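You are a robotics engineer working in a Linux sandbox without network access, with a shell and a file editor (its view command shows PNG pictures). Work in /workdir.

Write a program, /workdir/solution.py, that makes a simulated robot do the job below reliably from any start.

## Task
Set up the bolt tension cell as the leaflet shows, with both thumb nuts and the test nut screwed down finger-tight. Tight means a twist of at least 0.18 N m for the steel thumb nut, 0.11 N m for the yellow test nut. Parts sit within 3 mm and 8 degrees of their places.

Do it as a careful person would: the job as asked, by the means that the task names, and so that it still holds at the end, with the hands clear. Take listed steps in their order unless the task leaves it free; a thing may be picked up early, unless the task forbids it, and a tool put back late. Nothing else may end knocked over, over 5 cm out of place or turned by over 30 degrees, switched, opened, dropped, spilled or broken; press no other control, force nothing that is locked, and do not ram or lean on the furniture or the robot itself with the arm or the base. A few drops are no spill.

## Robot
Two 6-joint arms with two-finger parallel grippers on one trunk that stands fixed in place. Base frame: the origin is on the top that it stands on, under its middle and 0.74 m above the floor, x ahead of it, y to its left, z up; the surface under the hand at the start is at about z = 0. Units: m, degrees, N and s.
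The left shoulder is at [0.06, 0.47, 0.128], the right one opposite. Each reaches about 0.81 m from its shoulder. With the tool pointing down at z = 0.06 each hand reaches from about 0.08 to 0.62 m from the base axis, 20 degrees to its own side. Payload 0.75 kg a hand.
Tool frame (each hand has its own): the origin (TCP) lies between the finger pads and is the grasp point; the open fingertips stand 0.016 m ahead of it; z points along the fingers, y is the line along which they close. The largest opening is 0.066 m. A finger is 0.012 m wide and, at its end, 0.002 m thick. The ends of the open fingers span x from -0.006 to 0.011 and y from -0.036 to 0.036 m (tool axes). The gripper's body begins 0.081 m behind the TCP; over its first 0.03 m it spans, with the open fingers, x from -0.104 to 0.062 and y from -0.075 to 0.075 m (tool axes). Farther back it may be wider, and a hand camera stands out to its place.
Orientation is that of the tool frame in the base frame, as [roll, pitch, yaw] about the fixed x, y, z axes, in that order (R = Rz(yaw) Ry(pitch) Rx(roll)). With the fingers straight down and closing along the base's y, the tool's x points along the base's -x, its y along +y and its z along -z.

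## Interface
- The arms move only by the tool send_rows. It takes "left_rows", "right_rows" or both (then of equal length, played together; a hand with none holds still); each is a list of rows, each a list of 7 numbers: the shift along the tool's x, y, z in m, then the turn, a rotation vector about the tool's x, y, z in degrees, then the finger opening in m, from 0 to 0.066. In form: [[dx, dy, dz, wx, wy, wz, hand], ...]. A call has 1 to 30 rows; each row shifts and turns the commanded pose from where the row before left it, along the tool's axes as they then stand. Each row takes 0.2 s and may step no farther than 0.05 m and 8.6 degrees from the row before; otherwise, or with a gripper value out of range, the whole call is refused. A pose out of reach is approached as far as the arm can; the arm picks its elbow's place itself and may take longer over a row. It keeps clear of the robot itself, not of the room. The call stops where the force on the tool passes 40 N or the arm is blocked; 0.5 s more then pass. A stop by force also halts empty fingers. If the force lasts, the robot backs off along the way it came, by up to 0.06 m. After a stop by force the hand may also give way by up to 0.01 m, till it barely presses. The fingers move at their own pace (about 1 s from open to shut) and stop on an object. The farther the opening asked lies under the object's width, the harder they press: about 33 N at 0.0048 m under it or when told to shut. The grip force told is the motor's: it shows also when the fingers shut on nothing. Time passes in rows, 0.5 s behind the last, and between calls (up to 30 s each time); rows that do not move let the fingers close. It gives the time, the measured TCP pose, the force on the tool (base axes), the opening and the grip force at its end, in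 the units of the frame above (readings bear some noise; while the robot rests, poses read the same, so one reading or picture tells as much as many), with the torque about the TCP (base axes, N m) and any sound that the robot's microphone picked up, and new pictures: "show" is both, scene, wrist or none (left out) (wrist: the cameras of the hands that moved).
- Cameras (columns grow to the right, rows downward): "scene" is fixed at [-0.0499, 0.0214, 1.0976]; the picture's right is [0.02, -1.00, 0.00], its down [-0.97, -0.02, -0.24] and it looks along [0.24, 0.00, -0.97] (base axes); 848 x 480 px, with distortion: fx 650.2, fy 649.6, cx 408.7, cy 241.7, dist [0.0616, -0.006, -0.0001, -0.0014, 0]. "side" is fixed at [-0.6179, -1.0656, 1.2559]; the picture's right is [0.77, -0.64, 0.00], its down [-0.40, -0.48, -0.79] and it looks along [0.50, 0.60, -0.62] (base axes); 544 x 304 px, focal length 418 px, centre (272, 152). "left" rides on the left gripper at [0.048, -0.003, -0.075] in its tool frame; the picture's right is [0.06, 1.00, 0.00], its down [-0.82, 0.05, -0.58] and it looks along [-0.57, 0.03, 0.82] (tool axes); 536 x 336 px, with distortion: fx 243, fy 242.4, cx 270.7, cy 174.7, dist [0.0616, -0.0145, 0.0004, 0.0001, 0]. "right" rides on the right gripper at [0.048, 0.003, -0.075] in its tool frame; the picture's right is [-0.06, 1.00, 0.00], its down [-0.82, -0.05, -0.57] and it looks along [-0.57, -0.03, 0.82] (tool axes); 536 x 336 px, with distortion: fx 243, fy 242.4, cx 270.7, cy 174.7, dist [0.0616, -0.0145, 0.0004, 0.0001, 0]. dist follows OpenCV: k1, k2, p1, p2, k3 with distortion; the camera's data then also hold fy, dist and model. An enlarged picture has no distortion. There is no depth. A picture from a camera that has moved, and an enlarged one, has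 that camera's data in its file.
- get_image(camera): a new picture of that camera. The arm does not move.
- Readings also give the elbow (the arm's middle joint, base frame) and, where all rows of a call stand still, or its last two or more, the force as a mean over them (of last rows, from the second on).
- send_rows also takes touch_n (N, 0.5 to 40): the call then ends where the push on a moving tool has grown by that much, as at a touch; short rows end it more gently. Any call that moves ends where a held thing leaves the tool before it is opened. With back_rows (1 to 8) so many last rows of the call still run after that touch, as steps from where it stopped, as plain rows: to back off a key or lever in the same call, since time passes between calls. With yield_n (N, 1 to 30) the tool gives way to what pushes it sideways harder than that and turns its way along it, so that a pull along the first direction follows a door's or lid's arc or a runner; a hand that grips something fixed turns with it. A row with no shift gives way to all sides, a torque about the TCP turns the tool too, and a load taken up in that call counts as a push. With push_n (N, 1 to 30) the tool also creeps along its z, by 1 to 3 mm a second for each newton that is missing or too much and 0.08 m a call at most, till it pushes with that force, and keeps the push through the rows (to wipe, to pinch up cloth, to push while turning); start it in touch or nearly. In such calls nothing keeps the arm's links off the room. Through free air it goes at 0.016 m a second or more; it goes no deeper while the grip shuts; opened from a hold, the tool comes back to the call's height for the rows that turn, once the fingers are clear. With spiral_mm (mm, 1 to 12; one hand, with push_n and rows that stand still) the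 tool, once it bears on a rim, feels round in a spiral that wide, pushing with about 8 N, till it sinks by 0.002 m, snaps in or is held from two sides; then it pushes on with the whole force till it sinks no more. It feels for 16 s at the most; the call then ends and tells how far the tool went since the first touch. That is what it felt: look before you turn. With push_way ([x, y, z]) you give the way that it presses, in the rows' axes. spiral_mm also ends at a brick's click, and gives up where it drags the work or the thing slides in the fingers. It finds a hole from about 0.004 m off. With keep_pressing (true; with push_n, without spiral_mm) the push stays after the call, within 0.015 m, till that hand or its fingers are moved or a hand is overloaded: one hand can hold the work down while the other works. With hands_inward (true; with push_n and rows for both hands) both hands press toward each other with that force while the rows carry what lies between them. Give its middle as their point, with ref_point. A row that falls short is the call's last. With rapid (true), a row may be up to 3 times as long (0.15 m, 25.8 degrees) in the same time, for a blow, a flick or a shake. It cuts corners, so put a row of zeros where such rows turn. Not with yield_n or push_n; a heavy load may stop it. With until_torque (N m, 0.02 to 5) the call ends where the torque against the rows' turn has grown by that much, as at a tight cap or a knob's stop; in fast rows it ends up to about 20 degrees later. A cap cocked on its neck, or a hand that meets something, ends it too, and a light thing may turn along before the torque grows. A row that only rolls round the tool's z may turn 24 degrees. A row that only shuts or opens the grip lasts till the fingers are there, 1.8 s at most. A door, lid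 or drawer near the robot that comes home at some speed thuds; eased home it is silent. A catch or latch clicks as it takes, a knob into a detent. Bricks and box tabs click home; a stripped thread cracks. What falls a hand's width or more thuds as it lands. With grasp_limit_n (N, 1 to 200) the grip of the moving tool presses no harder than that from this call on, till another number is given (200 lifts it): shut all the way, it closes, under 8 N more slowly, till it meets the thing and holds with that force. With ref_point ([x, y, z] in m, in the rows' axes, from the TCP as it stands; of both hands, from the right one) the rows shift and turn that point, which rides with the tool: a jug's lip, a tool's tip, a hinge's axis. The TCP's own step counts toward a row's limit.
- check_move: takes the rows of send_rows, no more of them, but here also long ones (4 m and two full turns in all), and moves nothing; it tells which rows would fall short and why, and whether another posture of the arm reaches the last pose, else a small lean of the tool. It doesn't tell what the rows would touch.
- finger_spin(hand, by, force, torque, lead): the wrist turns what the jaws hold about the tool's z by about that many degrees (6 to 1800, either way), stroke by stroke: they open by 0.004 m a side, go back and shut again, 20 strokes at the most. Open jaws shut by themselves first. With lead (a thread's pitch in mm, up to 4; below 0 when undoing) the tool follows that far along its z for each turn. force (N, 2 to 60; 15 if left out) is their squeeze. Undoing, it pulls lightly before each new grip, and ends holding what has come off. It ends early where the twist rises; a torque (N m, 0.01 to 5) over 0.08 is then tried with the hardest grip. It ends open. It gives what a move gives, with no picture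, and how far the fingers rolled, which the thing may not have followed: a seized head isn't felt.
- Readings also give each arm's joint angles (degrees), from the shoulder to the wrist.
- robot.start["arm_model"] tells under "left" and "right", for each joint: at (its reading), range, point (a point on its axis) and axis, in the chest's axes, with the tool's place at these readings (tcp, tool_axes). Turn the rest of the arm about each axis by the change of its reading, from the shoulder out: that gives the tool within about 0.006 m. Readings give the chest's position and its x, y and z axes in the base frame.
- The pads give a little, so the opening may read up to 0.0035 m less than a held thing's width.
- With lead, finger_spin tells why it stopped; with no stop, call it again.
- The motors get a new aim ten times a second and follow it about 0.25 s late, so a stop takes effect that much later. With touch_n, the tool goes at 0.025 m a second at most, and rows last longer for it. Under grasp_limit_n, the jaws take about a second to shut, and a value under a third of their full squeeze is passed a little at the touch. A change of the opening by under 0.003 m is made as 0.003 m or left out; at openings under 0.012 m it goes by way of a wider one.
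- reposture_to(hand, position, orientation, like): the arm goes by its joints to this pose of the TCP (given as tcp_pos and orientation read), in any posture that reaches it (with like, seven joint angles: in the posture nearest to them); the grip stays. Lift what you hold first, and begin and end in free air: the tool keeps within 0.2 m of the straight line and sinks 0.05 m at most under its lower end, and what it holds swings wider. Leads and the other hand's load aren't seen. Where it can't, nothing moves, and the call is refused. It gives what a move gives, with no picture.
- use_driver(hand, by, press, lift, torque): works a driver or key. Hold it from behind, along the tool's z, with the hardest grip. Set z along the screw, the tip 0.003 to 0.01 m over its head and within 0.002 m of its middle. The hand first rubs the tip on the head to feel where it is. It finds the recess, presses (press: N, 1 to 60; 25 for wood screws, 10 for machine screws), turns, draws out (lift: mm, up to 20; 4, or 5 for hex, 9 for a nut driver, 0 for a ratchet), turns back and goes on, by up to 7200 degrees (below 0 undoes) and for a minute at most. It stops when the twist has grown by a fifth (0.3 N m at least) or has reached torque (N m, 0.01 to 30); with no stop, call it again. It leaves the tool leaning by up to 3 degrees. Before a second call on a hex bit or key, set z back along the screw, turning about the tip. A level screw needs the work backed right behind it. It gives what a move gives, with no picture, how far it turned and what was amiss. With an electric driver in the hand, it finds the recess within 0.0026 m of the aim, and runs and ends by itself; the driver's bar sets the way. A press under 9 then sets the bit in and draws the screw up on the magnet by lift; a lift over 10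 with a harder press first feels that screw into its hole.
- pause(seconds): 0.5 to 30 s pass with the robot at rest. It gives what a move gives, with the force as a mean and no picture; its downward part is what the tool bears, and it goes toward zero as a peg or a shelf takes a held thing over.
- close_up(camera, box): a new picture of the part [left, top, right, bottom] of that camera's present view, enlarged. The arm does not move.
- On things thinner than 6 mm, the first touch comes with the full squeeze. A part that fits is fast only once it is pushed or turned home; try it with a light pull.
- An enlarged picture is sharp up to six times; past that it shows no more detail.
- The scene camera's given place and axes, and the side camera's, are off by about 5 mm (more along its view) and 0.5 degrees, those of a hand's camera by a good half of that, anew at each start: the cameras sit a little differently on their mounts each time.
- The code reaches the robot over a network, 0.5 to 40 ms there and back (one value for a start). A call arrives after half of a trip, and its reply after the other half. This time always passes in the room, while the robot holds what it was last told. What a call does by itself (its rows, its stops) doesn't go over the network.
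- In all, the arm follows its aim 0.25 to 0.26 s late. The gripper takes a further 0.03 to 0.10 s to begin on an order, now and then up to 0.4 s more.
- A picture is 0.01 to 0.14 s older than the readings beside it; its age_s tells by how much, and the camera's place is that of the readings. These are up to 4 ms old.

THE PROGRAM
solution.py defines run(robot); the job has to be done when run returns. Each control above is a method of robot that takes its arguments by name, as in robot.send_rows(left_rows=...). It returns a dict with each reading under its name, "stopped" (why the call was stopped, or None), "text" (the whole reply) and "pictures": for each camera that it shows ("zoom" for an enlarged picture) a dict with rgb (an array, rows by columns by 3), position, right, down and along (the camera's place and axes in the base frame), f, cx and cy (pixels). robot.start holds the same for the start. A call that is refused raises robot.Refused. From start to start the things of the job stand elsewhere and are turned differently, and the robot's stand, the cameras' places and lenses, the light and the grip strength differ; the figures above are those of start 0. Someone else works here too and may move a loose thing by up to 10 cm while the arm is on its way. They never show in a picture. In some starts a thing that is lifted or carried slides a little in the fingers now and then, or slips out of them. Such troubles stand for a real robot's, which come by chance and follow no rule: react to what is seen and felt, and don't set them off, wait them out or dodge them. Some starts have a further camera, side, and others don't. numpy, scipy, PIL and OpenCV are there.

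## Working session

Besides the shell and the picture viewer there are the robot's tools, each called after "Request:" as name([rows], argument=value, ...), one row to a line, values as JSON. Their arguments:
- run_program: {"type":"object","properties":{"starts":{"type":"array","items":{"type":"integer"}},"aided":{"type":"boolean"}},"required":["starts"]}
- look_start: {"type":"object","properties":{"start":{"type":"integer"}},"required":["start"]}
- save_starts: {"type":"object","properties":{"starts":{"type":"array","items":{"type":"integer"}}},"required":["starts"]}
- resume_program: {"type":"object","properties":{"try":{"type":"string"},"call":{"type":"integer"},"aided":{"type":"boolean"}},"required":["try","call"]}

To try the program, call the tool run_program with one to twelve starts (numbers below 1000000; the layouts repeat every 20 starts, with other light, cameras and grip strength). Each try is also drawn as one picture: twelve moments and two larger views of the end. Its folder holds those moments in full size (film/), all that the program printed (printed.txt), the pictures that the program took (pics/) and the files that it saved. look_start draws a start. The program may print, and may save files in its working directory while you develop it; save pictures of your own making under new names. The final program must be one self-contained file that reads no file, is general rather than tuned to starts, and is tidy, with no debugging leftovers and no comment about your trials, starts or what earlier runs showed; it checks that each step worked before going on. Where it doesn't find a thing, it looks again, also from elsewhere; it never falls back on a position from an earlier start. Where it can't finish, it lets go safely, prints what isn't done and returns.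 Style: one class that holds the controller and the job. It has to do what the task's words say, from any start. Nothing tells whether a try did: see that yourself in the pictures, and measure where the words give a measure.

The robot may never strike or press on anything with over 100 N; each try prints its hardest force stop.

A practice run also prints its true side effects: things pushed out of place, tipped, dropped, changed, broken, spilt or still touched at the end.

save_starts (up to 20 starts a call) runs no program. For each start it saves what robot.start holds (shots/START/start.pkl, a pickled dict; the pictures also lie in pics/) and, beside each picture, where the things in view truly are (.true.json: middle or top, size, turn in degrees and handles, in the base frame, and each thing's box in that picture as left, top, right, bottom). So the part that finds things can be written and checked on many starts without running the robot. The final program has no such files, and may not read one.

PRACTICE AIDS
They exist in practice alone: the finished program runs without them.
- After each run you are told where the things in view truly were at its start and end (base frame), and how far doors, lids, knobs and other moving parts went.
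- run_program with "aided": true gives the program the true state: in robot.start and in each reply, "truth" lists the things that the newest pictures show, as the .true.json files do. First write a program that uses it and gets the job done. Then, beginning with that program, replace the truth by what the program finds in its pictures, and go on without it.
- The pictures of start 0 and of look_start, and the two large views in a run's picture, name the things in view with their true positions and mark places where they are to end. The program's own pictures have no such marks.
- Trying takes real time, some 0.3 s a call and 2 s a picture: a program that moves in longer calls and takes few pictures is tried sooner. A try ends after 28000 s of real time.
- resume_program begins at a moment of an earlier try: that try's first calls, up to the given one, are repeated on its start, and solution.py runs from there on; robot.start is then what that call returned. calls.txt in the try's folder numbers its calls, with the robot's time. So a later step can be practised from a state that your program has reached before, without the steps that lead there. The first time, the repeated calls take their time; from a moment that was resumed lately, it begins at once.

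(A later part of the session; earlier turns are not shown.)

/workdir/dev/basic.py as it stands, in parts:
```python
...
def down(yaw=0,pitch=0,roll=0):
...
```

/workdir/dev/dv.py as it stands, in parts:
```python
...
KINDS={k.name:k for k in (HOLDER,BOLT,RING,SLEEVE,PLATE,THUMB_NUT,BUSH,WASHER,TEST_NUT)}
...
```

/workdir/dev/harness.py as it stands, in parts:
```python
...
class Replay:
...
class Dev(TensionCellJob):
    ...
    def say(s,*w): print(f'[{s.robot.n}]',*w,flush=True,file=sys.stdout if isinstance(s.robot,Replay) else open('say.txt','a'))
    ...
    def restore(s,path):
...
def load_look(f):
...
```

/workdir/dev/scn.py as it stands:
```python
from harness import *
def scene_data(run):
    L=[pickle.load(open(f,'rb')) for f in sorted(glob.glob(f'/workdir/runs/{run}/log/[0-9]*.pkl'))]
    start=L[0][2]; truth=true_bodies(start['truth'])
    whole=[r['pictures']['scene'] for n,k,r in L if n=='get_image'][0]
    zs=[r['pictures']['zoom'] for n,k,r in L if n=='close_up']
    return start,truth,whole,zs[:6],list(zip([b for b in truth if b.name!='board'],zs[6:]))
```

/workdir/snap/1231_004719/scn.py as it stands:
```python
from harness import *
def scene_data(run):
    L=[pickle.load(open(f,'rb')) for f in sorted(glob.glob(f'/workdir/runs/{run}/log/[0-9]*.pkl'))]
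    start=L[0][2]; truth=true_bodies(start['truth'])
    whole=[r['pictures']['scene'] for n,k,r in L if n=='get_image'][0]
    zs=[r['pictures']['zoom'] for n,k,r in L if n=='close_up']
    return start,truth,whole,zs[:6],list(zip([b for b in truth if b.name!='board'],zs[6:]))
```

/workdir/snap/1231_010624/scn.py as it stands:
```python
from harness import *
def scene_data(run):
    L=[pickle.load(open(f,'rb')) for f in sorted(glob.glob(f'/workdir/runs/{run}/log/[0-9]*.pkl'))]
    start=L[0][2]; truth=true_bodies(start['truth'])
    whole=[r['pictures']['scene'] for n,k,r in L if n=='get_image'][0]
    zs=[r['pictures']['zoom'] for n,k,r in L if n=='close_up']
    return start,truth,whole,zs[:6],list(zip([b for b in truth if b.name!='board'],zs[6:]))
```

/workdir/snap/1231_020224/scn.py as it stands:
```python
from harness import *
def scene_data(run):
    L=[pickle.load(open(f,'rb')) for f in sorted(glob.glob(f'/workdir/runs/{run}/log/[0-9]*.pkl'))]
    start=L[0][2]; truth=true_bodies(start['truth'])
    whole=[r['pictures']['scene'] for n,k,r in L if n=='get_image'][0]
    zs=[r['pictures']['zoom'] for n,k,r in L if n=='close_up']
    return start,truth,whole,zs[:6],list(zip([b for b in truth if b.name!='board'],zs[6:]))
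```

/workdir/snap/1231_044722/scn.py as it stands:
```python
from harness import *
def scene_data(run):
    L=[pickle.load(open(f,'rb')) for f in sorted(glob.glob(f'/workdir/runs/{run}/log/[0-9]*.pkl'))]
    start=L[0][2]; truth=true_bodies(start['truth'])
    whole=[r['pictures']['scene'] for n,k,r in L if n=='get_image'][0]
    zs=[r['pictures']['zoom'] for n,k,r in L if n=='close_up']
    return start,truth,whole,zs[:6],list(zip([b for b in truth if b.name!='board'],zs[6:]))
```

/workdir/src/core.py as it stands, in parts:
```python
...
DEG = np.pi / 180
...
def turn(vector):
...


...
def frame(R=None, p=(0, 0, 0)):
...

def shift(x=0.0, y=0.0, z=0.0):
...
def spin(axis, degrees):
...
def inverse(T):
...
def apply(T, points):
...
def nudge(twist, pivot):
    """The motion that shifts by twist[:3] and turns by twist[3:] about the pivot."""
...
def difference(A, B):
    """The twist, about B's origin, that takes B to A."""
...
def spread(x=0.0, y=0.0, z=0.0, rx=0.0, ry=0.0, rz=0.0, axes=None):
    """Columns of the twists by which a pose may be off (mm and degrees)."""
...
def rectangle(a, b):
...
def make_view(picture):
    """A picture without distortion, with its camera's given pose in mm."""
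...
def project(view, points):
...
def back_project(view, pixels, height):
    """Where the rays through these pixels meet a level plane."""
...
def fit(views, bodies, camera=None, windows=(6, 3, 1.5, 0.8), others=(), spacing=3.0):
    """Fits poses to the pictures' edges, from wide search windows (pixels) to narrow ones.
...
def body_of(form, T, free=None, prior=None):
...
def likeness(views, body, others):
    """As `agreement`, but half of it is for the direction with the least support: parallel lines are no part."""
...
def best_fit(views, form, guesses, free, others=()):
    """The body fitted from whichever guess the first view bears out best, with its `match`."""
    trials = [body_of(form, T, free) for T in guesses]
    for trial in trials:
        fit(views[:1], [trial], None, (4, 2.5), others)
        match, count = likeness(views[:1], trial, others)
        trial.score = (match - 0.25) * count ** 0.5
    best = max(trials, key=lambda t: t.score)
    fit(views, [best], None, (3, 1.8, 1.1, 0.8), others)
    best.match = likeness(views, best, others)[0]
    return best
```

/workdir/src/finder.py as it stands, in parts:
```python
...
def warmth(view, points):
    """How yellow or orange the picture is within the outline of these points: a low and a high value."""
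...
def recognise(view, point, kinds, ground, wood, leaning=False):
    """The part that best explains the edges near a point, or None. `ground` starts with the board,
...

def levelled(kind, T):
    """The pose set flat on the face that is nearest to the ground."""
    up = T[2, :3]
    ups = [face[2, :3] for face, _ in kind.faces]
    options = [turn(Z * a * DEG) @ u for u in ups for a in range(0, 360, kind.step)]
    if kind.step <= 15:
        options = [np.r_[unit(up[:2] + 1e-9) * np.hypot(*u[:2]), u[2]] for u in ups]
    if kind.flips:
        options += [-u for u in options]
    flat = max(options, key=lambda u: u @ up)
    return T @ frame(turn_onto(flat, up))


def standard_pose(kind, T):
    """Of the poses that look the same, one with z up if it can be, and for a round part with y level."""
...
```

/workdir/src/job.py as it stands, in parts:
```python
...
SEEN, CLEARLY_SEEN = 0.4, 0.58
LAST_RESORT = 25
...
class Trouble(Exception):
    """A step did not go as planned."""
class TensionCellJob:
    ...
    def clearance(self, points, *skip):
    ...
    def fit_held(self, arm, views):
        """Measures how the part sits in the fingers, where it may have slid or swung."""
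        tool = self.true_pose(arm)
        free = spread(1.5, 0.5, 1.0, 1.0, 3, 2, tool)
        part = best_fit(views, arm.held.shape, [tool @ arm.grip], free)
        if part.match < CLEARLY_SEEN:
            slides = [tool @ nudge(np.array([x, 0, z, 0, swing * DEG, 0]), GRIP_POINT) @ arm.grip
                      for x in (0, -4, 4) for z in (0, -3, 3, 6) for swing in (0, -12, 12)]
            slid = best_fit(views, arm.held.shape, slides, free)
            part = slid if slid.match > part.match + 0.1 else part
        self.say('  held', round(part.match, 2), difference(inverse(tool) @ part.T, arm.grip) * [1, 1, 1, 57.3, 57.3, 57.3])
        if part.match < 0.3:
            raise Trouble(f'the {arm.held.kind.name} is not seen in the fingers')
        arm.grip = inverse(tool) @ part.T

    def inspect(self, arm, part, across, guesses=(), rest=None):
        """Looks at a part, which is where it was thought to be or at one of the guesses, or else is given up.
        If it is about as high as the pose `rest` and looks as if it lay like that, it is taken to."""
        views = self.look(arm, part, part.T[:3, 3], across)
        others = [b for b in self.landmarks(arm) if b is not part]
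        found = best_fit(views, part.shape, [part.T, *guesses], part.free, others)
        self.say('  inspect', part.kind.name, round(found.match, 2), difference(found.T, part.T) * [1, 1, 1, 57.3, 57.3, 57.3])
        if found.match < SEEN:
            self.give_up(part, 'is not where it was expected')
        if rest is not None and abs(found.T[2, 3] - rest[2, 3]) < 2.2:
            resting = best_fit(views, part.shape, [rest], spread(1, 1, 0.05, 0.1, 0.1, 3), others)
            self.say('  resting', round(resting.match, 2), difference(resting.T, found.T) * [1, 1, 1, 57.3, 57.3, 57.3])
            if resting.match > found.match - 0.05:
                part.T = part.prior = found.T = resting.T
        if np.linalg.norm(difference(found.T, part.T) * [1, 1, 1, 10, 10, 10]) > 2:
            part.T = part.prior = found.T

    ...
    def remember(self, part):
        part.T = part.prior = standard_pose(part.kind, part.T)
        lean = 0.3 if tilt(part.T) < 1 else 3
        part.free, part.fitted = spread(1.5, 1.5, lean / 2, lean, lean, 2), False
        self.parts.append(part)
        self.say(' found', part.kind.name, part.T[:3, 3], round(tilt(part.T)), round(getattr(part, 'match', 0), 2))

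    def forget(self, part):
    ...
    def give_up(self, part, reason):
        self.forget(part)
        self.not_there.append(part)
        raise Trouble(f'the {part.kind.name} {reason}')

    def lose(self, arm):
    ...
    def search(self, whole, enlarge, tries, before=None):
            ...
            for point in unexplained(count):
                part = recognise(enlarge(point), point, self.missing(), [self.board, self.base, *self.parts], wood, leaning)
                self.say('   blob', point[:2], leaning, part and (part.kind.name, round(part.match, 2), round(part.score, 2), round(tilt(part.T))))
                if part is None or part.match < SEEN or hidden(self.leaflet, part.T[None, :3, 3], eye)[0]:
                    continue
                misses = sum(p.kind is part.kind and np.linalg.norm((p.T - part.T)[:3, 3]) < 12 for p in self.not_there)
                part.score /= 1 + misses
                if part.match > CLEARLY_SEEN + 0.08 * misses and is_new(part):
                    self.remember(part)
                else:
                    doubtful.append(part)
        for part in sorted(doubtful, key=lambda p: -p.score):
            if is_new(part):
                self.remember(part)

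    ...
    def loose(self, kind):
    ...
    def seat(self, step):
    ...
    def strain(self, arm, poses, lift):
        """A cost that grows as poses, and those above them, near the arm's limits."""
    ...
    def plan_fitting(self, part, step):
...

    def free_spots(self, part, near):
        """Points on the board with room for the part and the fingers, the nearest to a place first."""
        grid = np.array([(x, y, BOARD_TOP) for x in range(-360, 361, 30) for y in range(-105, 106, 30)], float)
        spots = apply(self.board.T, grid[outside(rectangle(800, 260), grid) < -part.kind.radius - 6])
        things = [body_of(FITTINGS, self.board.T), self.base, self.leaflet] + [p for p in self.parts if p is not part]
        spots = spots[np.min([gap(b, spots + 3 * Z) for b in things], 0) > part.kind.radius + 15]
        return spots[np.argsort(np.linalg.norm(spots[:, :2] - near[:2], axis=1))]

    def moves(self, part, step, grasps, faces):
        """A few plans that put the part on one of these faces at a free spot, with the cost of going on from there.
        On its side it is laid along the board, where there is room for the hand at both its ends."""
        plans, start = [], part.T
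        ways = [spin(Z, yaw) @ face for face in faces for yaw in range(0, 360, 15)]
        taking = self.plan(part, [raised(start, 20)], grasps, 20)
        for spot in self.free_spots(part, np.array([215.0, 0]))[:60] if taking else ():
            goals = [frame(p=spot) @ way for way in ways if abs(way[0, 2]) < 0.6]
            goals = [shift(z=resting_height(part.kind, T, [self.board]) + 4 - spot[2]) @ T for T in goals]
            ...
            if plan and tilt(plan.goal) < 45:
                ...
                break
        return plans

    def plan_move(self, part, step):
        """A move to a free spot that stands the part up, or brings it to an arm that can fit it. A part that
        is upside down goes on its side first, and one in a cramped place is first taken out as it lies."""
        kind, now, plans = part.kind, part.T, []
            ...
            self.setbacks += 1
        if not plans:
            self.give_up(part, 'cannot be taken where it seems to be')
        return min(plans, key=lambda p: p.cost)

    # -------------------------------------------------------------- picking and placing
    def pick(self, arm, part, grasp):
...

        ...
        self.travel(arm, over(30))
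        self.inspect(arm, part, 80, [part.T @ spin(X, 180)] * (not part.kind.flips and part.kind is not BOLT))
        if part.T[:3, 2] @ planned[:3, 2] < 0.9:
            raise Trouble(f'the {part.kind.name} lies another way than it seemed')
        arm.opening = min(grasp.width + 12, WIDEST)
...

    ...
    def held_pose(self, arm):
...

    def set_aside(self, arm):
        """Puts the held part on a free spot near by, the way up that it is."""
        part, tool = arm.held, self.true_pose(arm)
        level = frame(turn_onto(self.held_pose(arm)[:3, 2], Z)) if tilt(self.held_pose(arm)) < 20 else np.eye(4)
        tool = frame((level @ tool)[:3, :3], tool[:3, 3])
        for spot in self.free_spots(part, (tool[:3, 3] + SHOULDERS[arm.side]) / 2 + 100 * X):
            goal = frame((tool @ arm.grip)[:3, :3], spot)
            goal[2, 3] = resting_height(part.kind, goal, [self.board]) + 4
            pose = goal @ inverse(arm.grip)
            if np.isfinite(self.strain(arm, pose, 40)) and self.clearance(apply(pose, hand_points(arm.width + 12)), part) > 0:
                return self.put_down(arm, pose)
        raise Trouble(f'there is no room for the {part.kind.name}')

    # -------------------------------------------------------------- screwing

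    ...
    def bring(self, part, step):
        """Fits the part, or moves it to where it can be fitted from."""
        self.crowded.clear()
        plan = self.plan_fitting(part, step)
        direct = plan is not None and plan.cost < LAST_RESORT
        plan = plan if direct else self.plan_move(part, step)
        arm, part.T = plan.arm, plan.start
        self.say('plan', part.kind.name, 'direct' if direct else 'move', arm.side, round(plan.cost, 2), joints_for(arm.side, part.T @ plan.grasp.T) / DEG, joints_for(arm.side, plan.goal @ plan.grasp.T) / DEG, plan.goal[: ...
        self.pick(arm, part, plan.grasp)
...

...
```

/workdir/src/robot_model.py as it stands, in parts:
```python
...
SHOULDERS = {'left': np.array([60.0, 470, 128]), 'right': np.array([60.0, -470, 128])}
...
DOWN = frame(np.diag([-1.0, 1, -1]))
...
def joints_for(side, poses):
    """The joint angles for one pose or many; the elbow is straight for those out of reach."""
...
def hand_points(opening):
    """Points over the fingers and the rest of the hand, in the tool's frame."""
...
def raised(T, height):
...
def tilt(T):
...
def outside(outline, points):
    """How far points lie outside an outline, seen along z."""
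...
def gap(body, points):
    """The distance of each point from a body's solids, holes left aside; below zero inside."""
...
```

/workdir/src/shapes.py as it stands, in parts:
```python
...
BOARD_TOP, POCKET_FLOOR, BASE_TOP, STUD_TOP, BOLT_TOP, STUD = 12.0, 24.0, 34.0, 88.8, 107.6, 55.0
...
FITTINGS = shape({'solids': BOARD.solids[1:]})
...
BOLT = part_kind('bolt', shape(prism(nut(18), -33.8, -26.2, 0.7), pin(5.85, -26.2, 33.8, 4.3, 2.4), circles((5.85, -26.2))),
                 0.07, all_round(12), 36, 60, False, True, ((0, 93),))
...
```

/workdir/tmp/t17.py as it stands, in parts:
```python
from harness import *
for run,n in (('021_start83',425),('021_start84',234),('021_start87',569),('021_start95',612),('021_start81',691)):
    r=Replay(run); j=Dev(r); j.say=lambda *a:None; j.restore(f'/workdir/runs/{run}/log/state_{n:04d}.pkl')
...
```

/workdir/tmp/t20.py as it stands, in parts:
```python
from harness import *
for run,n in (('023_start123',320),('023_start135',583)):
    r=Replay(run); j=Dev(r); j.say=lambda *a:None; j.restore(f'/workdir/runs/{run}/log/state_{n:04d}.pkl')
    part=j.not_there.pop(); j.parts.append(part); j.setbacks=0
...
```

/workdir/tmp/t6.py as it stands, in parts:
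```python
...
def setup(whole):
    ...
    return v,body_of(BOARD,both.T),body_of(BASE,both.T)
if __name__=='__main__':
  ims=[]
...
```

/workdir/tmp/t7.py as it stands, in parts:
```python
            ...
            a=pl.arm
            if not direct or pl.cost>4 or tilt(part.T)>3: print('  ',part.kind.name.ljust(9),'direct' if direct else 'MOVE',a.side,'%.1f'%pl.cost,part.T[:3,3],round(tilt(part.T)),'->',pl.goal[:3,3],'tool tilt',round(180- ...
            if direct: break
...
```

View /workdir/tmp/a.png

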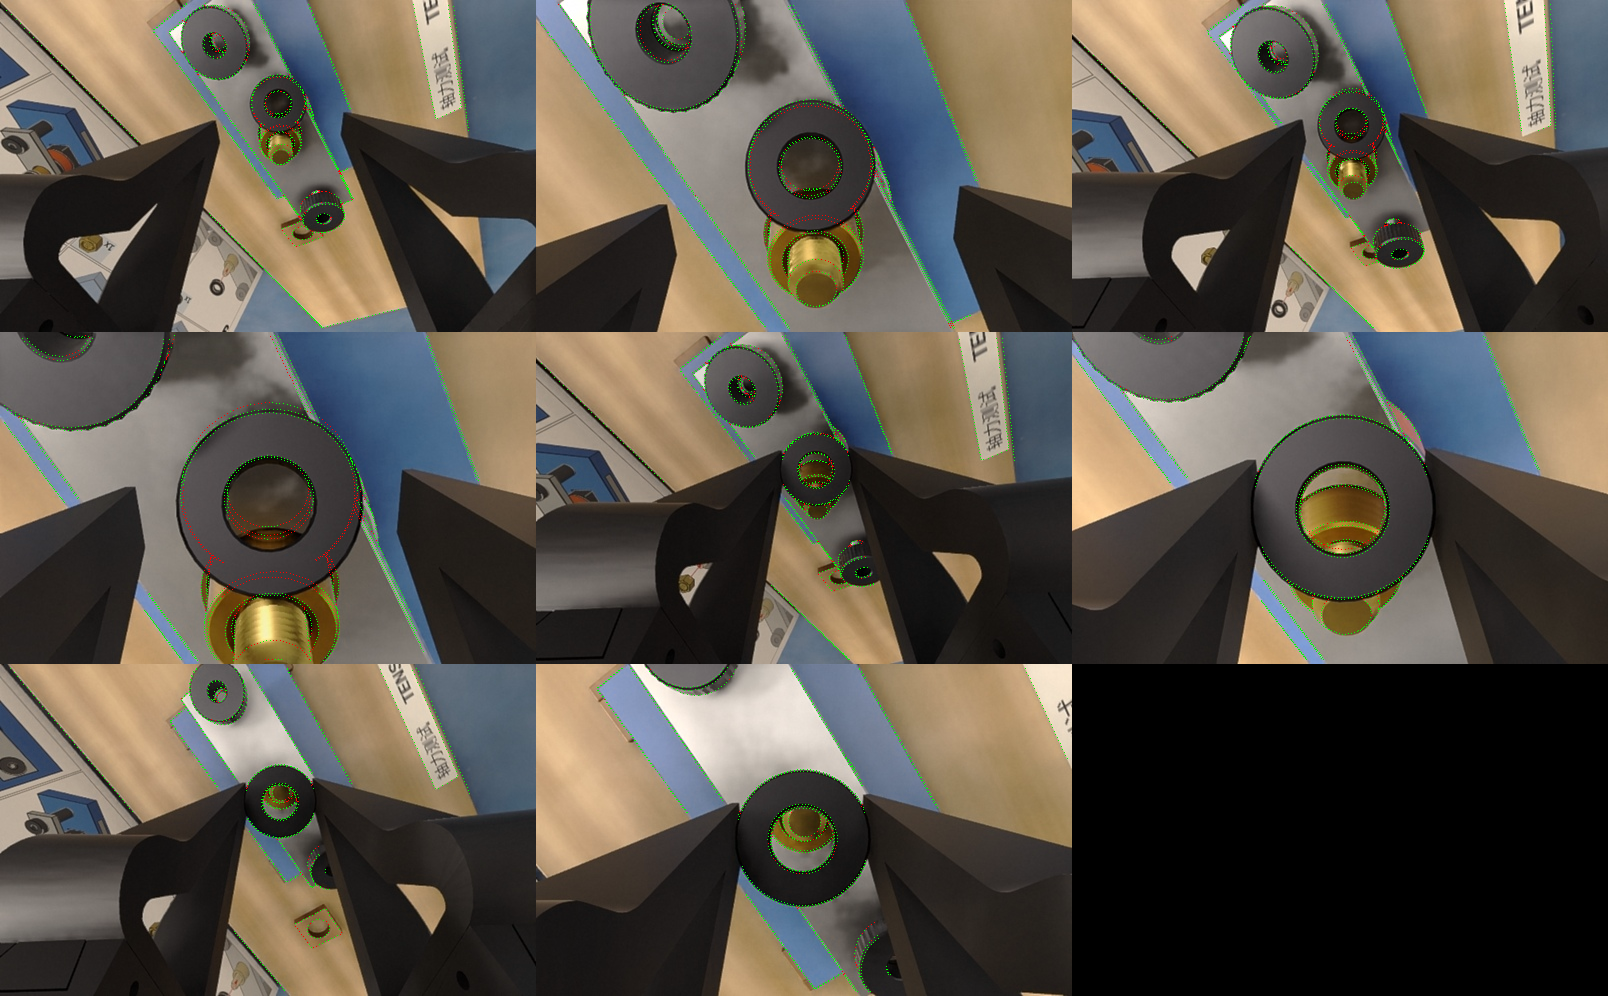

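```bash
cd /workdir; cp -r src src_old5
cat > tmp/t21.py <<'E'
"""scores of flipped / leaning guesses in the first look of each pick"""
from harness import *
import re,sys
for run in sys.argv[1:]:
    L=open(f'runs/{run}/say.txt').read().splitlines(); want=False
    for l in L:
        if '] plan ' in l: want=True
        m=re.match(r'\[(\d+)\]\s+inspect ([a-z ]+) ([\d.-]+)',l)
        if m and want:
            want=False; n=int(m[1]); name=m[2]; kind=KINDS[name]
            r,vs,bs=load_look(f'runs/{run}/log/look_{n:04d}.pkl')
            c=back_project(vs[1],vs[1].size/2,20)
            part=min([b for b in bs if b.name==name],key=lambda b:np.linalg.norm(project(vs[1],b.T[:3,3])-vs[1].size/2))
            others=[b for b in bs if b is not part]
            lean=0.3 if tilt(part.T)<1 else 3; free=spread(1.5,1.5,lean/2,lean,lean,2)
            def sc(b):
                a,c=likeness(vs,b,others); return a,(a-0.25)*c**.5
            t0=time.time()
            a=best_fit(vs,kind.shape,[part.T],free,others); out=f'{run} {n} {name:10s} tilt {tilt(part.T):3.0f} known %.2f %.1f'%sc(a)
            if not kind.flips and kind is not BOLT:
                b=best_fit(vs,kind.shape,[part.T@spin(X,180)],free,others); out+=' flip %.2f %.1f r %.2f'%(*sc(b),sc(b)[1]/sc(a)[1])
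            if sc(a)[0]<0.7:
                gs=[raised(nudge(np.r_[0,0,0,turn(Z*w*DEG)@X*20*DEG],part.T[:3,3])@part.T,kind.radius*0.3) for w in range(0,360,45)]
                b=best_fit(vs,kind.shape,gs,spread(2,2,2,8,8,5),others); out+=' lean %.2f %.1f r %.2f tilt %.0f'%(*sc(b),sc(b)[1]/sc(a)[1],tilt(b.T))+str(difference(b.T,a.T)[:3])
            if 'flip' in out or 'lean' in out: print(out,'%.1fs'%(time.time()-t0))
E
./py tmp/t21.py 023_start135 023_start125 023_start120 023_start121 023_start124 023_start128 023_start129 023_start131 023_start132 021_start83 021_start84
```

```text
023_start135 76 holder     tilt  90 known 0.50 6.4 flip 0.50 5.6 r 0.88 lean 0.34 2.3 r 0.36 tilt 97[ 2.23  1.62 -2.05] 0.6s
023_start135 109 holder     tilt  94 known 0.78 12.8 flip 0.76 10.8 r 0.84 0.3s
023_start135 130 holder     tilt  90 known 0.65 12.4 flip 0.87 16.7 r 1.35 lean 0.27 0.6 r 0.05 tilt 96[-0.22 -0.61  2.04] 0.6s
023_start135 151 holder     tilt  90 known 0.72 14.6 flip 0.72 12.3 r 0.84 0.3s
023_start135 172 holder     tilt   0 known 0.80 16.8 flip 0.76 12.8 r 0.76 0.3s
023_start135 201 bolt       tilt   0 known 0.57 6.8 lean 0.28 0.8 r 0.11 tilt 7[-0.65 -0.45 13.54] 0.4s
023_start135 447 sleeve     tilt  91 known 0.68 9.2 lean 0.75 10.8 r 1.18 tilt 93[-0.88  0.26  2.08] 0.3s
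023_start125 71 holder     tilt   0 known 0.84 17.9 flip 0.80 13.9 r 0.78 0.3s
023_start125 98 bolt       tilt   0 known 0.53 5.8 lean 0.25 -0.1 r -0.01 tilt 14[1.81 3.2  9.89] 0.4s
023_start125 132 bolt       tilt  94 known 0.64 8.4 lean 0.51 5.5 r 0.65 tilt 86[0.99 0.1  3.48] 0.4s
023_start125 156 bolt       tilt  93 known 0.63 8.8 lean 0.63 8.8 r 1.00 tilt 92[-0.    0.02  0.06] 0.4s
023_start125 180 bolt       tilt   0 known 0.65 9.0 lean 0.33 1.9 r 0.22 tilt 10[1.25 0.63 7.52] 0.4s
023_start125 260 ring       tilt   0 known 0.01 -9.1 lean 0.03 -8.4 r 0.92 tilt 20[ 0.99 -1.77  5.55] 0.6s
023_start125 414 thumb nut  tilt   0 known 0.76 12.6 flip 0.40 4.2 r 0.33 0.3s
023_start125 442 thumb nut  tilt   0 known 0.73 11.7 flip 0.39 3.9 r 0.34 0.3s
023_start125 488 thumb nut  tilt   0 known 0.76 12.1 flip 0.43 5.1 r 0.42 0.3s
023_start125 771 washer     tilt   0 known 0.44 4.5 lean 0.78 13.6 r 3.06 tilt 31[-0.64 -1.5   6.31] 0.4s
023_start120 70 holder     tilt  29 known 0.73 14.0 flip 0.76 12.4 r 0.89 0.3s
023_start120 101 bolt       tilt   0 known 0.66 9.1 lean 0.26 0.2 r 0.02 tilt 14[ 2.07 -1.07  7.2 ] 0.4s
023_start120 133 bolt       tilt   0 known 0.60 7.9 lean 0.36 2.5 r 0.31 tilt 10[ 1.   -2.84  3.44] 0.4s
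023_start120 162 bolt       tilt   0 known 0.63 8.5 lean 0.38 2.9 r 0.35 tilt 7[ 0.08 -0.8   6.81] 0.4s
023_start120 249 sleeve     tilt  90 known 0.65 7.6 lean 0.67 7.9 r 1.03 tilt 91[-0.08  0.08  0.35] 0.3s
023_start120 347 sleeve     tilt  91 known 0.59 6.7 lean 0.49 4.7 r 0.70 tilt 90[ 2.39 -2.49  3.04] 0.3s
023_start120 428 plate      tilt   0 known 0.50 8.5 lean 0.28 1.1 r 0.13 tilt 9[ 3.43  3.52 11.2 ] 0.6s
023_start120 454 thumb nut  tilt   0 known 0.69 10.7 flip 0.37 3.5 r 0.33 lean 0.51 6.0 r 0.56 tilt 24[ 1.38 -1.67  2.63] 0.5s
023_start120 484 thumb nut  tilt   0 known 0.70 10.9 flip 0.40 4.3 r 0.39 0.3s
023_start120 515 thumb nut  tilt   0 known 0.64 9.4 flip 0.37 3.3 r 0.35 lean 0.64 9.2 r 0.97 tilt 26[0.03 0.02 3.65] 0.5s
023_start120 548 thumb nut  tilt   0 known 0.65 9.6 flip 0.37 3.4 r 0.36 lean 0.64 9.1 r 0.95 tilt 25[0.11 0.07 3.54] 0.5s
023_start120 636 washer     tilt   0 known 0.24 -0.2 lean 0.25 0.0 r -0.16 tilt 17[-0.7  -2.11  5.8 ] 0.4s
023_start120 825 test nut   tilt   0 known 0.65 8.6 lean 0.65 8.7 r 1.01 tilt 0[ 0.1  -0.06  0.34] 0.4s
023_start121 72 holder     tilt   0 known 0.73 14.5 flip 0.77 13.2 r 0.91 0.3s
023_start121 104 holder     tilt   0 known 0.71 13.9 flip 0.74 12.3 r 0.89 0.3s
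023_start121 129 bolt       tilt   0 known 0.44 4.3 lean 0.26 0.4 r 0.08 tilt 14[ 1.95 -2.18 10.1 ] 0.4s
023_start121 212 sleeve     tilt   0 known 0.59 7.4 lean 0.49 4.9 r 0.67 tilt 20[ 1.78 -3.98  5.71] 0.3s
023_start121 387 thumb nut  tilt   0 known 0.65 9.7 flip 0.35 2.8 r 0.28 lean 0.50 6.2 r 0.64 tilt 18[ 0.77 -0.97  2.62] 0.5s
023_start121 421 thumb nut  tilt   0 known 0.69 10.6 flip 0.40 4.3 r 0.40 lean 0.54 6.8 r 0.65 tilt 21[1.45 0.83 2.69] 0.5s
023_start121 610 test nut   tilt   0 known 0.62 8.1 lean 0.62 8.1 r 1.00 tilt 0[ 0.02  0.05 -0.15] 0.4s
023_start124 68 holder     tilt   0 known 0.72 14.1 flip 0.69 11.0 r 0.78 0.3s
023_start124 105 bolt       tilt   0 known 0.54 6.0 lean 0.29 1.0 r 0.17 tilt 9[1.16 1.69 8.1 ] 0.4s
023_start124 262 thumb nut  tilt   0 known 0.71 11.2 flip 0.39 4.1 r 0.37 0.3s
023_start124 289 thumb nut  tilt   0 known 0.73 11.6 flip 0.42 4.7 r 0.41 0.3s
023_start124 333 thumb nut  tilt   0 known 0.64 9.3 flip 0.36 3.1 r 0.33 lean 0.49 5.5 r 0.60 tilt 22[0.85 1.39 2.65] 0.5s
023_start128 118 holder     tilt   0 known 0.71 13.8 flip 0.74 12.3 r 0.89 0.3s
023_start128 147 bolt       tilt   0 known 0.67 9.3 lean 0.40 3.5 r 0.37 tilt 9[ 1.27 -1.12  7.13] 0.4s
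023_start128 178 bolt       tilt   0 known 0.63 8.5 lean 0.32 1.5 r 0.18 tilt 18[ 3.21 -2.57  9.31] 0.4s
023_start128 267 sleeve     tilt  88 known 0.48 4.5 lean 0.39 3.3 r 0.73 tilt 87[-0.81 -0.95 18.67] 0.3s
023_start128 389 thumb nut  tilt   0 known 0.68 10.4 flip 0.40 4.3 r 0.41 lean 0.53 6.5 r 0.62 tilt 22[ 1.83 -0.48  2.68] 0.5s
023_start128 415 thumb nut  tilt 179 known 0.76 14.3 flip 0.78 11.5 r 0.80 0.3s
023_start128 436 thumb nut  tilt  90 known 0.62 8.8 flip 0.50 6.3 r 0.71 lean 0.59 8.3 r 0.94 tilt 90[ 0.03  0.02 -0.2 ] 0.5s
023_start128 470 thumb nut  tilt   0 known 0.63 9.1 flip 0.37 3.4 r 0.37 lean 0.63 9.1 r 1.00 tilt 0[0.06 0.06 0.18] 0.6s
023_start128 508 thumb nut  tilt   0 known 0.63 9.1 flip 0.34 2.5 r 0.28 lean 0.53 6.6 r 0.73 tilt 20[0.71 1.29 2.76] 0.5s
023_start128 571 bush       tilt   3 known 0.66 8.3 lean 0.67 8.4 r 1.02 tilt 5[-0.63 -0.44  1.34] 0.4s
023_start129 128 holder     tilt   0 known 0.73 14.2 flip 0.69 10.9 r 0.77 0.3s
023_start129 160 holder     tilt   0 known 0.74 14.6 flip 0.70 11.2 r 0.77 0.3s
023_start129 189 bolt       tilt   0 known 0.62 7.8 lean 0.33 1.9 r 0.24 tilt 8[ 1.68 -2.31  2.15] 0.4s
023_start129 295 plate      tilt   0 known 0.70 16.3 lean 0.20 -2.2 r -0.13 tilt 24[ 0.58  5.31 16.75] 0.7s
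023_start129 328 thumb nut  tilt   0 known 0.72 11.4 flip 0.43 5.0 r 0.44 0.3s
023_start129 358 thumb nut  tilt  91 known 0.49 5.8 flip 0.36 2.4 r 0.41 lean 0.49 5.6 r 0.98 tilt 90[ 0.06  0.19 -0.72] 0.5s
023_start129 383 thumb nut  tilt   0 known 0.74 11.7 flip 0.42 4.7 r 0.40 0.3s
023_start129 555 test nut   tilt   0 known 0.70 9.8 lean 0.70 9.9 r 1.00 tilt 0[-0.03 -0.15  0.43] 0.4s
023_start129 581 test nut   tilt   0 known 0.61 7.9 lean 0.62 8.0 r 1.00 tilt 1[ 0.07  0.   -0.16] 0.4s
023_start131 80 holder     tilt   0 known 0.82 17.0 flip 0.81 13.9 r 0.81 0.3s
023_start131 112 holder     tilt  18 known 0.75 14.9 flip 0.80 13.6 r 0.91 0.3s
023_start131 143 bolt       tilt   0 known 0.54 6.4 lean 0.27 0.5 r 0.07 tilt 11[ 0.84  1.17 10.35] 0.4s
023_start131 179 bolt       tilt   0 known 0.61 8.1 lean 0.33 1.8 r 0.22 tilt 8[-0.07 -0.34 12.58] 0.4s
023_start131 298 sleeve     tilt  90 known 0.67 9.0 lean 0.65 8.7 r 0.97 tilt 93[-0.09 -0.02  0.42] 0.3s
023_start131 382 thumb nut  tilt   0 known 0.71 11.1 flip 0.40 4.3 r 0.38 0.3s
023_start131 413 thumb nut  tilt   0 known 0.74 11.7 flip 0.40 4.3 r 0.37 0.3s
023_start131 434 thumb nut  tilt   0 known 0.75 12.0 flip 0.42 4.7 r 0.39 0.3s
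023_start131 468 thumb nut  tilt   0 known 0.73 11.7 flip 0.43 5.1 r 0.44 0.3s
023_start131 628 test nut   tilt   0 known 0.62 8.1 lean 0.62 8.1 r 1.00 tilt 0[-0.09 -0.08  0.36] 0.4s
023_start132 65 holder     tilt   0 known 0.79 15.9 flip 0.76 12.6 r 0.79 0.3s
023_start132 100 holder     tilt   0 known 0.72 13.7 flip 0.70 11.0 r 0.80 0.3s
023_start132 127 bolt       tilt   0 known 0.61 7.7 lean 0.36 2.5 r 0.33 tilt 11[ 2.27 -3.39  1.98] 0.4s
023_start132 233 sleeve     tilt  93 known 0.69 9.4 lean 0.69 9.5 r 1.01 tilt 93[-0.01  0.    0.03] 0.3s
023_start132 308 thumb nut  tilt   0 known 0.72 11.3 flip 0.41 4.6 r 0.40 0.3s
023_start132 337 thumb nut  tilt   0 known 0.72 11.5 flip 0.39 4.0 r 0.35 0.3s
023_start132 372 thumb nut  tilt  90 known 0.59 8.1 flip 0.48 6.3 r 0.78 lean 0.59 8.3 r 1.02 tilt 92[-0.5  -0.13  1.62] 0.5s
023_start132 396 thumb nut  tilt   0 known 0.62 8.9 flip 0.31 1.6 r 0.18 lean 0.50 6.0 r 0.67 tilt 20[-1.48 -0.09  2.64] 0.5s
023_start132 549 test nut   tilt   0 known 0.62 8.1 lean 0.62 8.1 r 1.00 tilt 0[ 0.02 -0.05  0.12] 0.4s
021_start83 68 holder     tilt   0 known 0.80 16.3 flip 0.81 13.8 r 0.85 0.3s
021_start83 100 holder     tilt   0 known 0.75 14.9 flip 0.75 12.1 r 0.81 0.3s
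021_start83 130 bolt       tilt   0 known 0.49 5.4 lean 0.30 1.1 r 0.21 tilt 10[ 1.85 -0.74  6.2 ] 0.4s
021_start83 245 sleeve     tilt   0 known 0.61 6.9 lean 0.31 1.2 r 0.17 tilt 11[-2.1  -0.77  4.37] 0.3s
021_start83 361 thumb nut  tilt   0 known 0.67 10.2 flip 0.39 3.9 r 0.38 lean 0.47 5.0 r 0.49 tilt 23[ 1.17 -1.36  3.02] 0.5s
021_start83 397 thumb nut  tilt   0 known 0.72 11.3 flip 0.38 3.7 r 0.33 0.3s
021_start83 522 thumb nut  tilt 111 known 0.06 -4.3 flip -0.00 -7.6 r 1.79 lean 0.01 -5.7 r 1.33 tilt 76[3.32 3.11 1.54] 0.5s
021_start83 695 thumb nut  tilt  90 known 0.00 -6.0 flip 0.00 -6.5 r 1.09 lean 0.00 -6.6 r 1.10 tilt 103[-0.26 -1.34  5.07] 0.5s
021_start83 868 thumb nut  tilt  76 known -0.07 -7.8 flip -0.09 -9.9 r 1.28 lean -0.05 -7.3 r 0.94 tilt 57[-2.06  0.99  4.38] 0.5s
021_start83 959 thumb nut  tilt  77 known -0.03 -6.5 flip 0.03 -6.4 r 0.98 lean 0.05 -4.9 r 0.75 tilt 112[0.58 2.97 4.28] 0.5s
021_start83 1050 thumb nut  tilt  90 known 0.07 -4.3 flip 0.04 -6.1 r 1.41 lean 0.09 -3.8 r 0.86 tilt 64[0.6  0.45 0.63] 0.5s
021_start83 1389 thumb nut  tilt  90 known 0.00 -6.0 flip 0.00 -6.6 r 1.09 lean 0.00 -6.0 r 0.99 tilt 68[-0.66 -0.21  4.49] 0.5s
021_start83 1480 thumb nut  tilt  76 known -0.02 -6.4 flip 0.03 -6.4 r 1.01 lean 0.06 -4.6 r 0.73 tilt 111[0.31 2.26 3.97] 0.5s
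021_start84 66 holder     tilt   0 known 0.75 14.9 flip 0.71 11.4 r 0.77 0.3s
021_start84 96 holder     tilt   0 known 0.78 15.8 flip 0.76 12.6 r 0.80 0.3s
021_start84 129 bolt       tilt   0 known 0.52 5.7 lean 0.21 -1.0 r -0.18 tilt 10[ 0.32  0.66 11.1 ] 0.4s
021_start84 161 bolt       tilt   0 known 0.52 5.8 lean 0.31 1.3 r 0.22 tilt 12[3.23 0.61 8.51] 0.4s
021_start84 394 ring       tilt  90 known -0.01 -7.9 lean 0.02 -6.9 r 0.87 tilt 64[-1.06 -0.89  3.8 ] 0.5s
021_start84 796 ring       tilt  90 known 0.17 -2.1 lean 0.28 1.2 r -0.55 tilt 94[2.92 1.53 8.64] 0.5s
021_start84 960 ring       tilt  90 known -0.01 -8.0 lean 0.02 -7.1 r 0.88 tilt 65[-1.47 -1.19  3.83] 0.4s
021_start84 1200 ring       tilt  73 known 0.07 -6.7 lean 0.08 -5.0 r 0.75 tilt 92[3.96 6.6  9.67] 0.5s
021_start84 1285 ring       tilt  90 known 0.04 -7.5 lean 0.12 -3.5 r 0.47 tilt 100[ 0.12 -2.33  7.87] 0.5s
```

```bash
cd /workdir; cat > tmp/edit1.py <<'E'
import re
def sub(path,a,b):
    s=open(path).read(); assert s.count(a)==1,(s.count(a),a); open(path,'w').write(s.replace(a,b))
J='src/job.py'
sub('src/core.py','''    """The body fitted from whichever guess the first view bears out best, with its `match`."""
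    trials = [body_of(form, T, free) for T in guesses]
    for trial in trials:
        fit(views[:1], [trial], None, (4, 2.5), others)
        match, count = likeness(views[:1], trial, others)
        trial.score = (match - 0.25) * count ** 0.5
    best = max(trials, key=lambda t: t.score)
    fit(views, [best], None, (3, 1.8, 1.1, 0.8), others)
    best.match = likeness(views, best, others)[0]
    return best
''','''    """The body fitted from whichever guess the first view bears out best, with its `match` and
    a `score` that also counts how much of it is seen."""
    def fitted(body, pictures, windows):
        fit(pictures, [body], None, windows, others)
        body.match, count = likeness(pictures, body, others)
        body.score = (body.match - 0.25) * count ** 0.5
        return body

    trials = [fitted(body_of(form, T, free), views[:1], (4, 2.5)) for T in guesses]
    return fitted(max(trials, key=lambda t: t.score), views, (3, 1.8, 1.1, 0.8))
''')
sub(J,"for z in (0, -3, 3, 6) for","for z in (0, -3, 3, 6, 10) for")
sub(J,'''    def inspect(self, arm, part, across, guesses=(), rest=None):
        """Looks at a part, which is where it was thought to be or at one of the guesses, or else is given up.
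        If it is about as high as the pose `rest` and looks as if it lay like that, it is taken to."""
''','''    def inspect(self, arm, part, across, guesses=(), rest=None, rivals=()):
        """Looks at a part, which is where it was thought to be or at one of the guesses, or else is given up.
        A rival pose has to look clearly better. The pose `rest` is taken if it is near and looks as good."""
''')
sub(J,'''        if found.match < SEEN:
            self.give_up(part, 'is not where it was expected')
''','''        if rivals:
            rival = best_fit(views, part.shape, rivals, spread(2, 2, 2, 8, 8, 5), others)
            self.say('  rival', round(rival.match, 2), round(rival.score / found.score, 2), round(tilt(rival.T)))
            found = rival if rival.score > 1.15 * found.score and rival.match > 0.5 else found
        if found.match < SEEN:
            self.give_up(part, 'is not where it was expected')
''')
sub(J,'''        self.inspect(arm, part, 80, [part.T @ spin(X, 180)] * (not part.kind.flips and part.kind is not BOLT))
        if part.T[:3, 2] @ planned[:3, 2] < 0.9:
''','''        self.inspect(arm, part, 80, rivals=look_alikes(part.kind, part.T))
        if part.T[:3, 2] @ planned[:3, 2] < 0.97:
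            self.remember(part)
''')
sub(J,'''        self.forget(part)
        self.remember(part)

    def set_aside''','''        self.remember(part)

    def set_aside''')
sub(J,'''        self.parts.append(part)
        self.say(' found',''','''        self.forget(part)
        self.parts.append(part)
        self.say(' found',''')
sub('src/finder.py','''def levelled(kind, T):''','''def look_alikes(kind, T):
    """Poses that may be taken for this one from above: leaning on something, or upside down."""
    leaning = [nudge(np.r_[0.3 * kind.radius * Z, turn(Z * way * DEG) @ X * 20 * DEG], T[:3, 3]) @ T
               for way in range(0, 360, 45)]
    return leaning + [T @ spin(X, 180)] * (not kind.flips and kind is not BOLT)


def levelled(kind, T):''')
a=open(J).read()
i=a.index("    def free_spots(self"); k=a.index("    def plan_move(self")
new='''    def free_places(self, part, ways, near):
        """Spot by spot on the board, the nearest to a point first, the poses just above it in which the part
        is turned one of these ways and has room for itself and the fingers."""
        things = [body_of(FITTINGS, self.board.T), self.base, self.leaflet] + [p for p in self.parts if p is not part]
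        ways = np.array([frame(way[:3, :3]) for way in ways])
        hulls = np.array([apply(way, part.kind.hull) for way in ways])
        lifts = np.array([shift(z=4 - hull[:, 2].min()) for hull in hulls])
        grid = apply(self.board.T, list(product(range(-360, 361, 30), range(-105, 106, 30), [BOARD_TOP])))
        for spot in sorted(grid, key=lambda p: np.linalg.norm((p - near)[:2])):
            if min(gap(b, spot + 3 * Z) for b in things) > 24:
                footprints = hulls[:, ::3] * [1, 1, 0] + spot + 3 * Z
                room = np.min([gap(b, footprints) for b in things], (0, 2))
                on_board = outside(rectangle(800, 260), apply(inverse(self.board.T), footprints)).max(1) < -6
                free = on_board & (room > 18)
                if free.any():
                    yield frame(p=spot) @ lifts[free] @ ways[free]

    def moves(self, part, step, grasps, faces):
        """A few plans that put the part on one of these faces at a free spot, with the cost of going on from there.
        On its side it is laid along the board, where there is room for the hand at both its ends."""
        plans, start = [], part.T
        ways = [spin(Z, yaw) @ face for face in faces for yaw in range(0, 360, 15)]
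        places = self.free_places(part, [way for way in ways if abs(way[0, 2]) < 0.6], 215 * X)
        taking = self.plan(part, [raised(start, 20)], grasps, 20)
        for goals in islice(places, 60 if taking else 0):
            plan = self.plan(part, goals, grasps, 40)
            if plan and tilt(plan.goal) < 45:
                part.T = raised(plan.goal, -4)
                onward = self.plan_fitting(part, step)
                plan.cost += min(onward.cost if onward else np.inf, np.inf if tilt(start) < 8 else LAST_RESORT)
                part.T = start
            plans += [plan] if plan and np.isfinite(plan.cost) else []
            if sum(p.cost < taking.cost + 20 for p in plans) >= 5:
                break
        return plans

'''
open(J,'w').write(a[:i]+new+a[k:])
sub(J,'''    def plan_move(self, part, step):
        """A move to a free spot that stands the part up, or brings it to an arm that can fit it. A part that
''','''    def plan_moves(self, part, step):
        """Moves to a free spot that stand the part up, or bring it to an arm that can fit it. A part that
''')
sub(J,'''        if not plans:
            self.give_up(part, 'cannot be taken where it seems to be')
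        return min(plans, key=lambda p: p.cost)
''','''        return plans
''')
sub(J,'''        plan = self.plan_fitting(part, step)
        direct = plan is not None and plan.cost < LAST_RESORT
        plan = plan if direct else self.plan_move(part, step)
        arm, part.T = plan.arm, plan.start
''','''        fitting = self.plan_fitting(part, step)
        plans = [fitting] if fitting else []
        if not fitting or fitting.cost > LAST_RESORT:
            plans += self.plan_moves(part, step)
        if not plans:
            self.give_up(part, 'cannot be taken where it seems to be')
        plan = min(plans, key=lambda p: p.cost)
        arm, part.T, direct = plan.arm, plan.start, plan is fitting
''')
a=open(J).read()
i=a.index("    def set_aside(self"); k=a.index("    # -------------------------------------------------------------- screwing")
new='''    def set_aside(self, arm):
        """Puts the held part on a free spot near by: flat on a face if the arm can, else with the fingers straight down."""
        part, near = arm.held, (arm.reading[:3, 3] + SHOULDERS[arm.side]) / 2 + 100 * X
        for way in (levelled(part.kind, self.held_pose(arm)), DOWN @ arm.grip):
            for goals in self.free_places(part, [spin(Z, yaw) @ way for yaw in range(0, 360, 30)], near):
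                poses = goals @ inverse(arm.grip)
                costs = self.strain(arm, poses, 40) + 0.2 * np.abs(joints_for(arm.side, poses)[:, 5] - arm.q[5])
                pose = poses[np.argmin(costs)]
                if costs.min() < np.inf and self.clearance(apply(raised(pose, 3), hand_points(arm.width + 12)), part) > 0:
                    return self.put_down(arm, pose)
        raise Trouble(f'there is no room for the {part.kind.name}')

'''
open(J,'w').write(a[:i]+new+a[k:])
E
./py tmp/edit1.py
cat > tmp/t22.py <<'E'
from harness import *
class Stop(Exception): pass
class P(Dev):
    def say(s,*a): pass
    def pick(s,arm,part,grasp): s.got=(arm,grasp); arm.held=part
    def insert(s,arm,step,turned): s.goal=s.seat(step)@turned; s.direct=True; raise Stop
    start_nut=insert
    def put_down(s,arm,tool): s.goal=tool@inverse(s.got[1].T); s.direct=False; raise Stop
def simulate(j,part,step,quiet=False):
    for k in range(5):
        t0=time.time(); T0=part.T
        try: j.bring(part,step)
        except Stop: pass
        except Trouble as e: print('   !!',e,time.time()-t0); return False
        a,g=j.got; a.held=None
        if not quiet or not j.direct or tilt(T0)>3: print('  ',part.kind.name.ljust(9),'direct' if j.direct else 'MOVE',a.side,'w',g.width,part.T[:3,3],round(tilt(part.T)),'->',j.goal[:3,3],round(tilt(j.goal)),'tool tilt',round(180-tilt(part.T@g.T)),round(180-tilt(j.goal@g.T)),'gc %.1f'%g.cost,'clr',[round(j.clearance(apply(T@g.T,hand_points(g.width+12)),part),1) for T in(part.T,j.goal)],'%.1fs'%(time.time()-t0))
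        if j.direct: return True
        part.T=standard_pose(part.kind,raised(j.goal,-4))
if __name__=='__main__':
    for run,n in (('023_start123',320),('023_start135',583),('021_start83',425),('021_start84',234),('021_start87',569),('021_start95',612),('021_start81',691)):
        r=Replay(run); j=P(r); j.restore(f'/workdir/runs/{run}/log/state_{n:04d}.pkl')
        part=j.not_there.pop(); j.parts.append(part); step=next(s for s in j.steps if not s.done); j.setbacks=0
        print(run,part.kind.name,part.T[:3,3],tilt(part.T), 'places',len(list(j.free_places(part,[spin(Z,a) for a in range(0,360,15)],215*X))))
        simulate(j,part,step)
    r=Replay('023_start125'); j=P(r); j.restore('/workdir/runs/023_start125/log/state_0782.pkl')
    arm=j.arms['right']; j.got=(arm,Record(T=inverse(arm.grip)))
    t0=time.time()
    try: j.set_aside(arm)
    except Stop: print(j.goal,j.goal@inverse(arm.grip),time.time()-t0)
E
./py tmp/t22.py
```

```text
023_start123 plate [387.85 -51.67  19.9 ] 8.41025701786201 places 27
   plate     direct right w 40 [387.85 -51.67  19.9 ] 8 -> [313.26 -34.99  76.  ] 0 tool tilt 8 0 gc 1.4 clr [np.float64(-0.7), np.float64(4.9)] 1.9s
023_start135 plate [ 388.28 -104.95   21.87] 9.113589344121761 places 22
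   plate     MOVE right w 40 [ 388.28 -104.95   21.87] 9 -> [ 298.95 -334.81   21.  ] 0 tool tilt 15 12 gc 2.9 clr [np.float64(0.2), np.float64(7.9)] 3.0s
   plate     direct right w 40 [ 298.95 -334.81   17.  ] 0 -> [313.65 -34.79  76.  ] 0 tool tilt 0 0 gc 0.0 clr [np.float64(1.9), np.float64(3.8)] 0.0s
021_start83 thumb nut [ 352.83 -174.47   19.55] 180.0 places 114
   thumb nut MOVE right w 26 [ 352.83 -174.47   19.55] 180 -> [207.97 -65.82  29.05] 90 tool tilt 40 50 gc 3.8 clr [np.float64(1.4), np.float64(6.5)] 6.9s
   thumb nut MOVE right w 26 [207.97 -65.82  25.05] 90 -> [207.97 -65.82  23.55] 0 tool tilt 35 55 gc 2.8 clr [np.float64(7.0), np.float64(4.8)] 1.0s
   thumb nut direct right w 26 [207.97 -65.82  19.55] 0 -> [313.08 -90.33  88.55] 0 tool tilt 0 0 gc 0.0 clr [np.float64(5.0), np.float64(5.1)] 0.0s
021_start84 ring [350.73 -22.9   56.  ] 89.9999999999427 places 40
   ring      MOVE right w 43.4 [350.73 -22.9   56.  ] 90 -> [237.59 114.17  27.  ] 0 tool tilt 56 35 gc 4.1 clr [np.float64(2.5), np.float64(10.4)] 3.6s
   ring      direct left w 43.4 [237.59 114.17  23.  ] 0 -> [311.7  -36.27  59.  ] 0 tool tilt 10 10 gc 0.3 clr [np.float64(6.7), np.float64(7.3)] 0.1s
021_start87 test nut [ 447.01 -145.9    14.66] 29.410312723273403 places 128
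   test nut  MOVE right w 20.8 [ 447.01 -145.9    14.66] 29 -> [208.31 -33.01  21.4 ] 0 tool tilt 11 40 gc 7.8 clr [np.float64(1.6), np.float64(5.2)] 2.2s
   test nut  direct right w 18 [208.31 -33.01  17.4 ] 0 -> [313.31 -33.28 103.4 ] 0 tool tilt 0 0 gc 0.0 clr [np.float64(2.7), np.float64(2.7)] 0.0s
021_start95 test nut [442.73 -70.15  15.44] 29.69519830302604 places 128
   test nut  MOVE right w 20.8 [442.73 -70.15  15.44] 30 -> [204.16  -1.71  21.4 ] 0 tool tilt 31 60 gc 9.8 clr [np.float64(-0.0), np.float64(5.5)] 3.4s
   test nut  direct right w 18 [204.16  -1.71  17.4 ] 0 -> [309.25 -31.37 103.4 ] 0 tool tilt 0 0 gc 0.0 clr [np.float64(2.7), np.float64(2.7)] 0.0s
021_start81 test nut [ 444.18 -107.03   14.92] 30.16839405524479 places 128
   test nut  MOVE right w 18 [ 444.18 -107.03   14.92] 30 -> [236.27 -38.74  21.4 ] 0 tool tilt 6 36 gc 1.9 clr [np.float64(1.8), np.float64(8.3)] 2.6s
   test nut  direct right w 18 [236.27 -38.74  17.4 ] 0 -> [311.27 -38.56 103.4 ] 0 tool tilt 0 0 gc 0.0 clr [np.float64(2.7), np.float64(2.7)] 0.0s
[[   0.86    0.51   -0.    294.18]
 [  -0.51    0.86   -0.   -301.94]
 [   0.      0.      1.     18.  ]
 [   0.      0.      0.      1.  ]] [[  -0.76   -0.49   -0.42  299.13]
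 [  -0.44    0.87   -0.23 -299.14]
 [   0.48    0.01   -0.87   24.06]
 [   0.      0.      0.      1.  ]] 0.02739405632019043
```

```bash
cd /workdir; cat > tmp/t7.py <<'E'
from scn import *
from t6 import setup
from t22 import P,simulate
import sys
for st in map(int,sys.argv[1:]):
    start,truth,whole,tiles,zs=scene_data(f'016_start{st}')
    r=Replay(f'016_start{st}'); j=P(r)
    v,j.board,j.base=setup(whole); j.leaflet=body_of(LEAFLET,j.board.T@LEAFLET_ON_BOARD); j.furniture+=[j.board,j.base,j.leaflet]
    tb=[b for b in truth if b.name=='board'][0]; fix=j.board.T@inverse(tb.T)
    wood=np.mean(warmth(v,apply(j.board.T,np.c_[rectangle(700,200),[12]*4])))
    for b,z in zs:
        if b.name=='base': continue
        zv=make_view(z); zv.T=v.T
        p=back_project(v,project(v,apply(fix,b.T[:3,3])),12)+[4,-3,0]
        q=recognise(zv,p,[KINDS[b.name]],[j.board,j.base],wood); j.remember(q)
    print('start',st,j.board.T[:2,3])
    for step in j.steps:
        part=max(j.loose(step.kind),key=lambda p:step.x*(inverse(j.base.T)@p.T)[0,3])
        simulate(j,part,step,True)
        part.T=j.seat(step); part.fitted=True
E
PYTHONPATH=tmp ./py tmp/t7.py 20 24 26 28 29 30 33 35 38 39 2>&1 | sed 's/np.float64//g' | cut -c1-200
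```

```text
Traceback (most recent call last):
  File "/workdir/tmp/t7.py", line 1, in <module>
    from scn import *
  File "/workdir/dev/scn.py", line 1, in <module>
    from harness import *
  File "/workdir/dev/harness.py", line 2, in <module>
    from dv import *
  File "/workdir/dev/dv.py", line 1, in <module>
    from core import *
  File "/workdir/src/core.py", line 4, in <module>
    import cv2
ModuleNotFoundError: No module named 'cv2'
```

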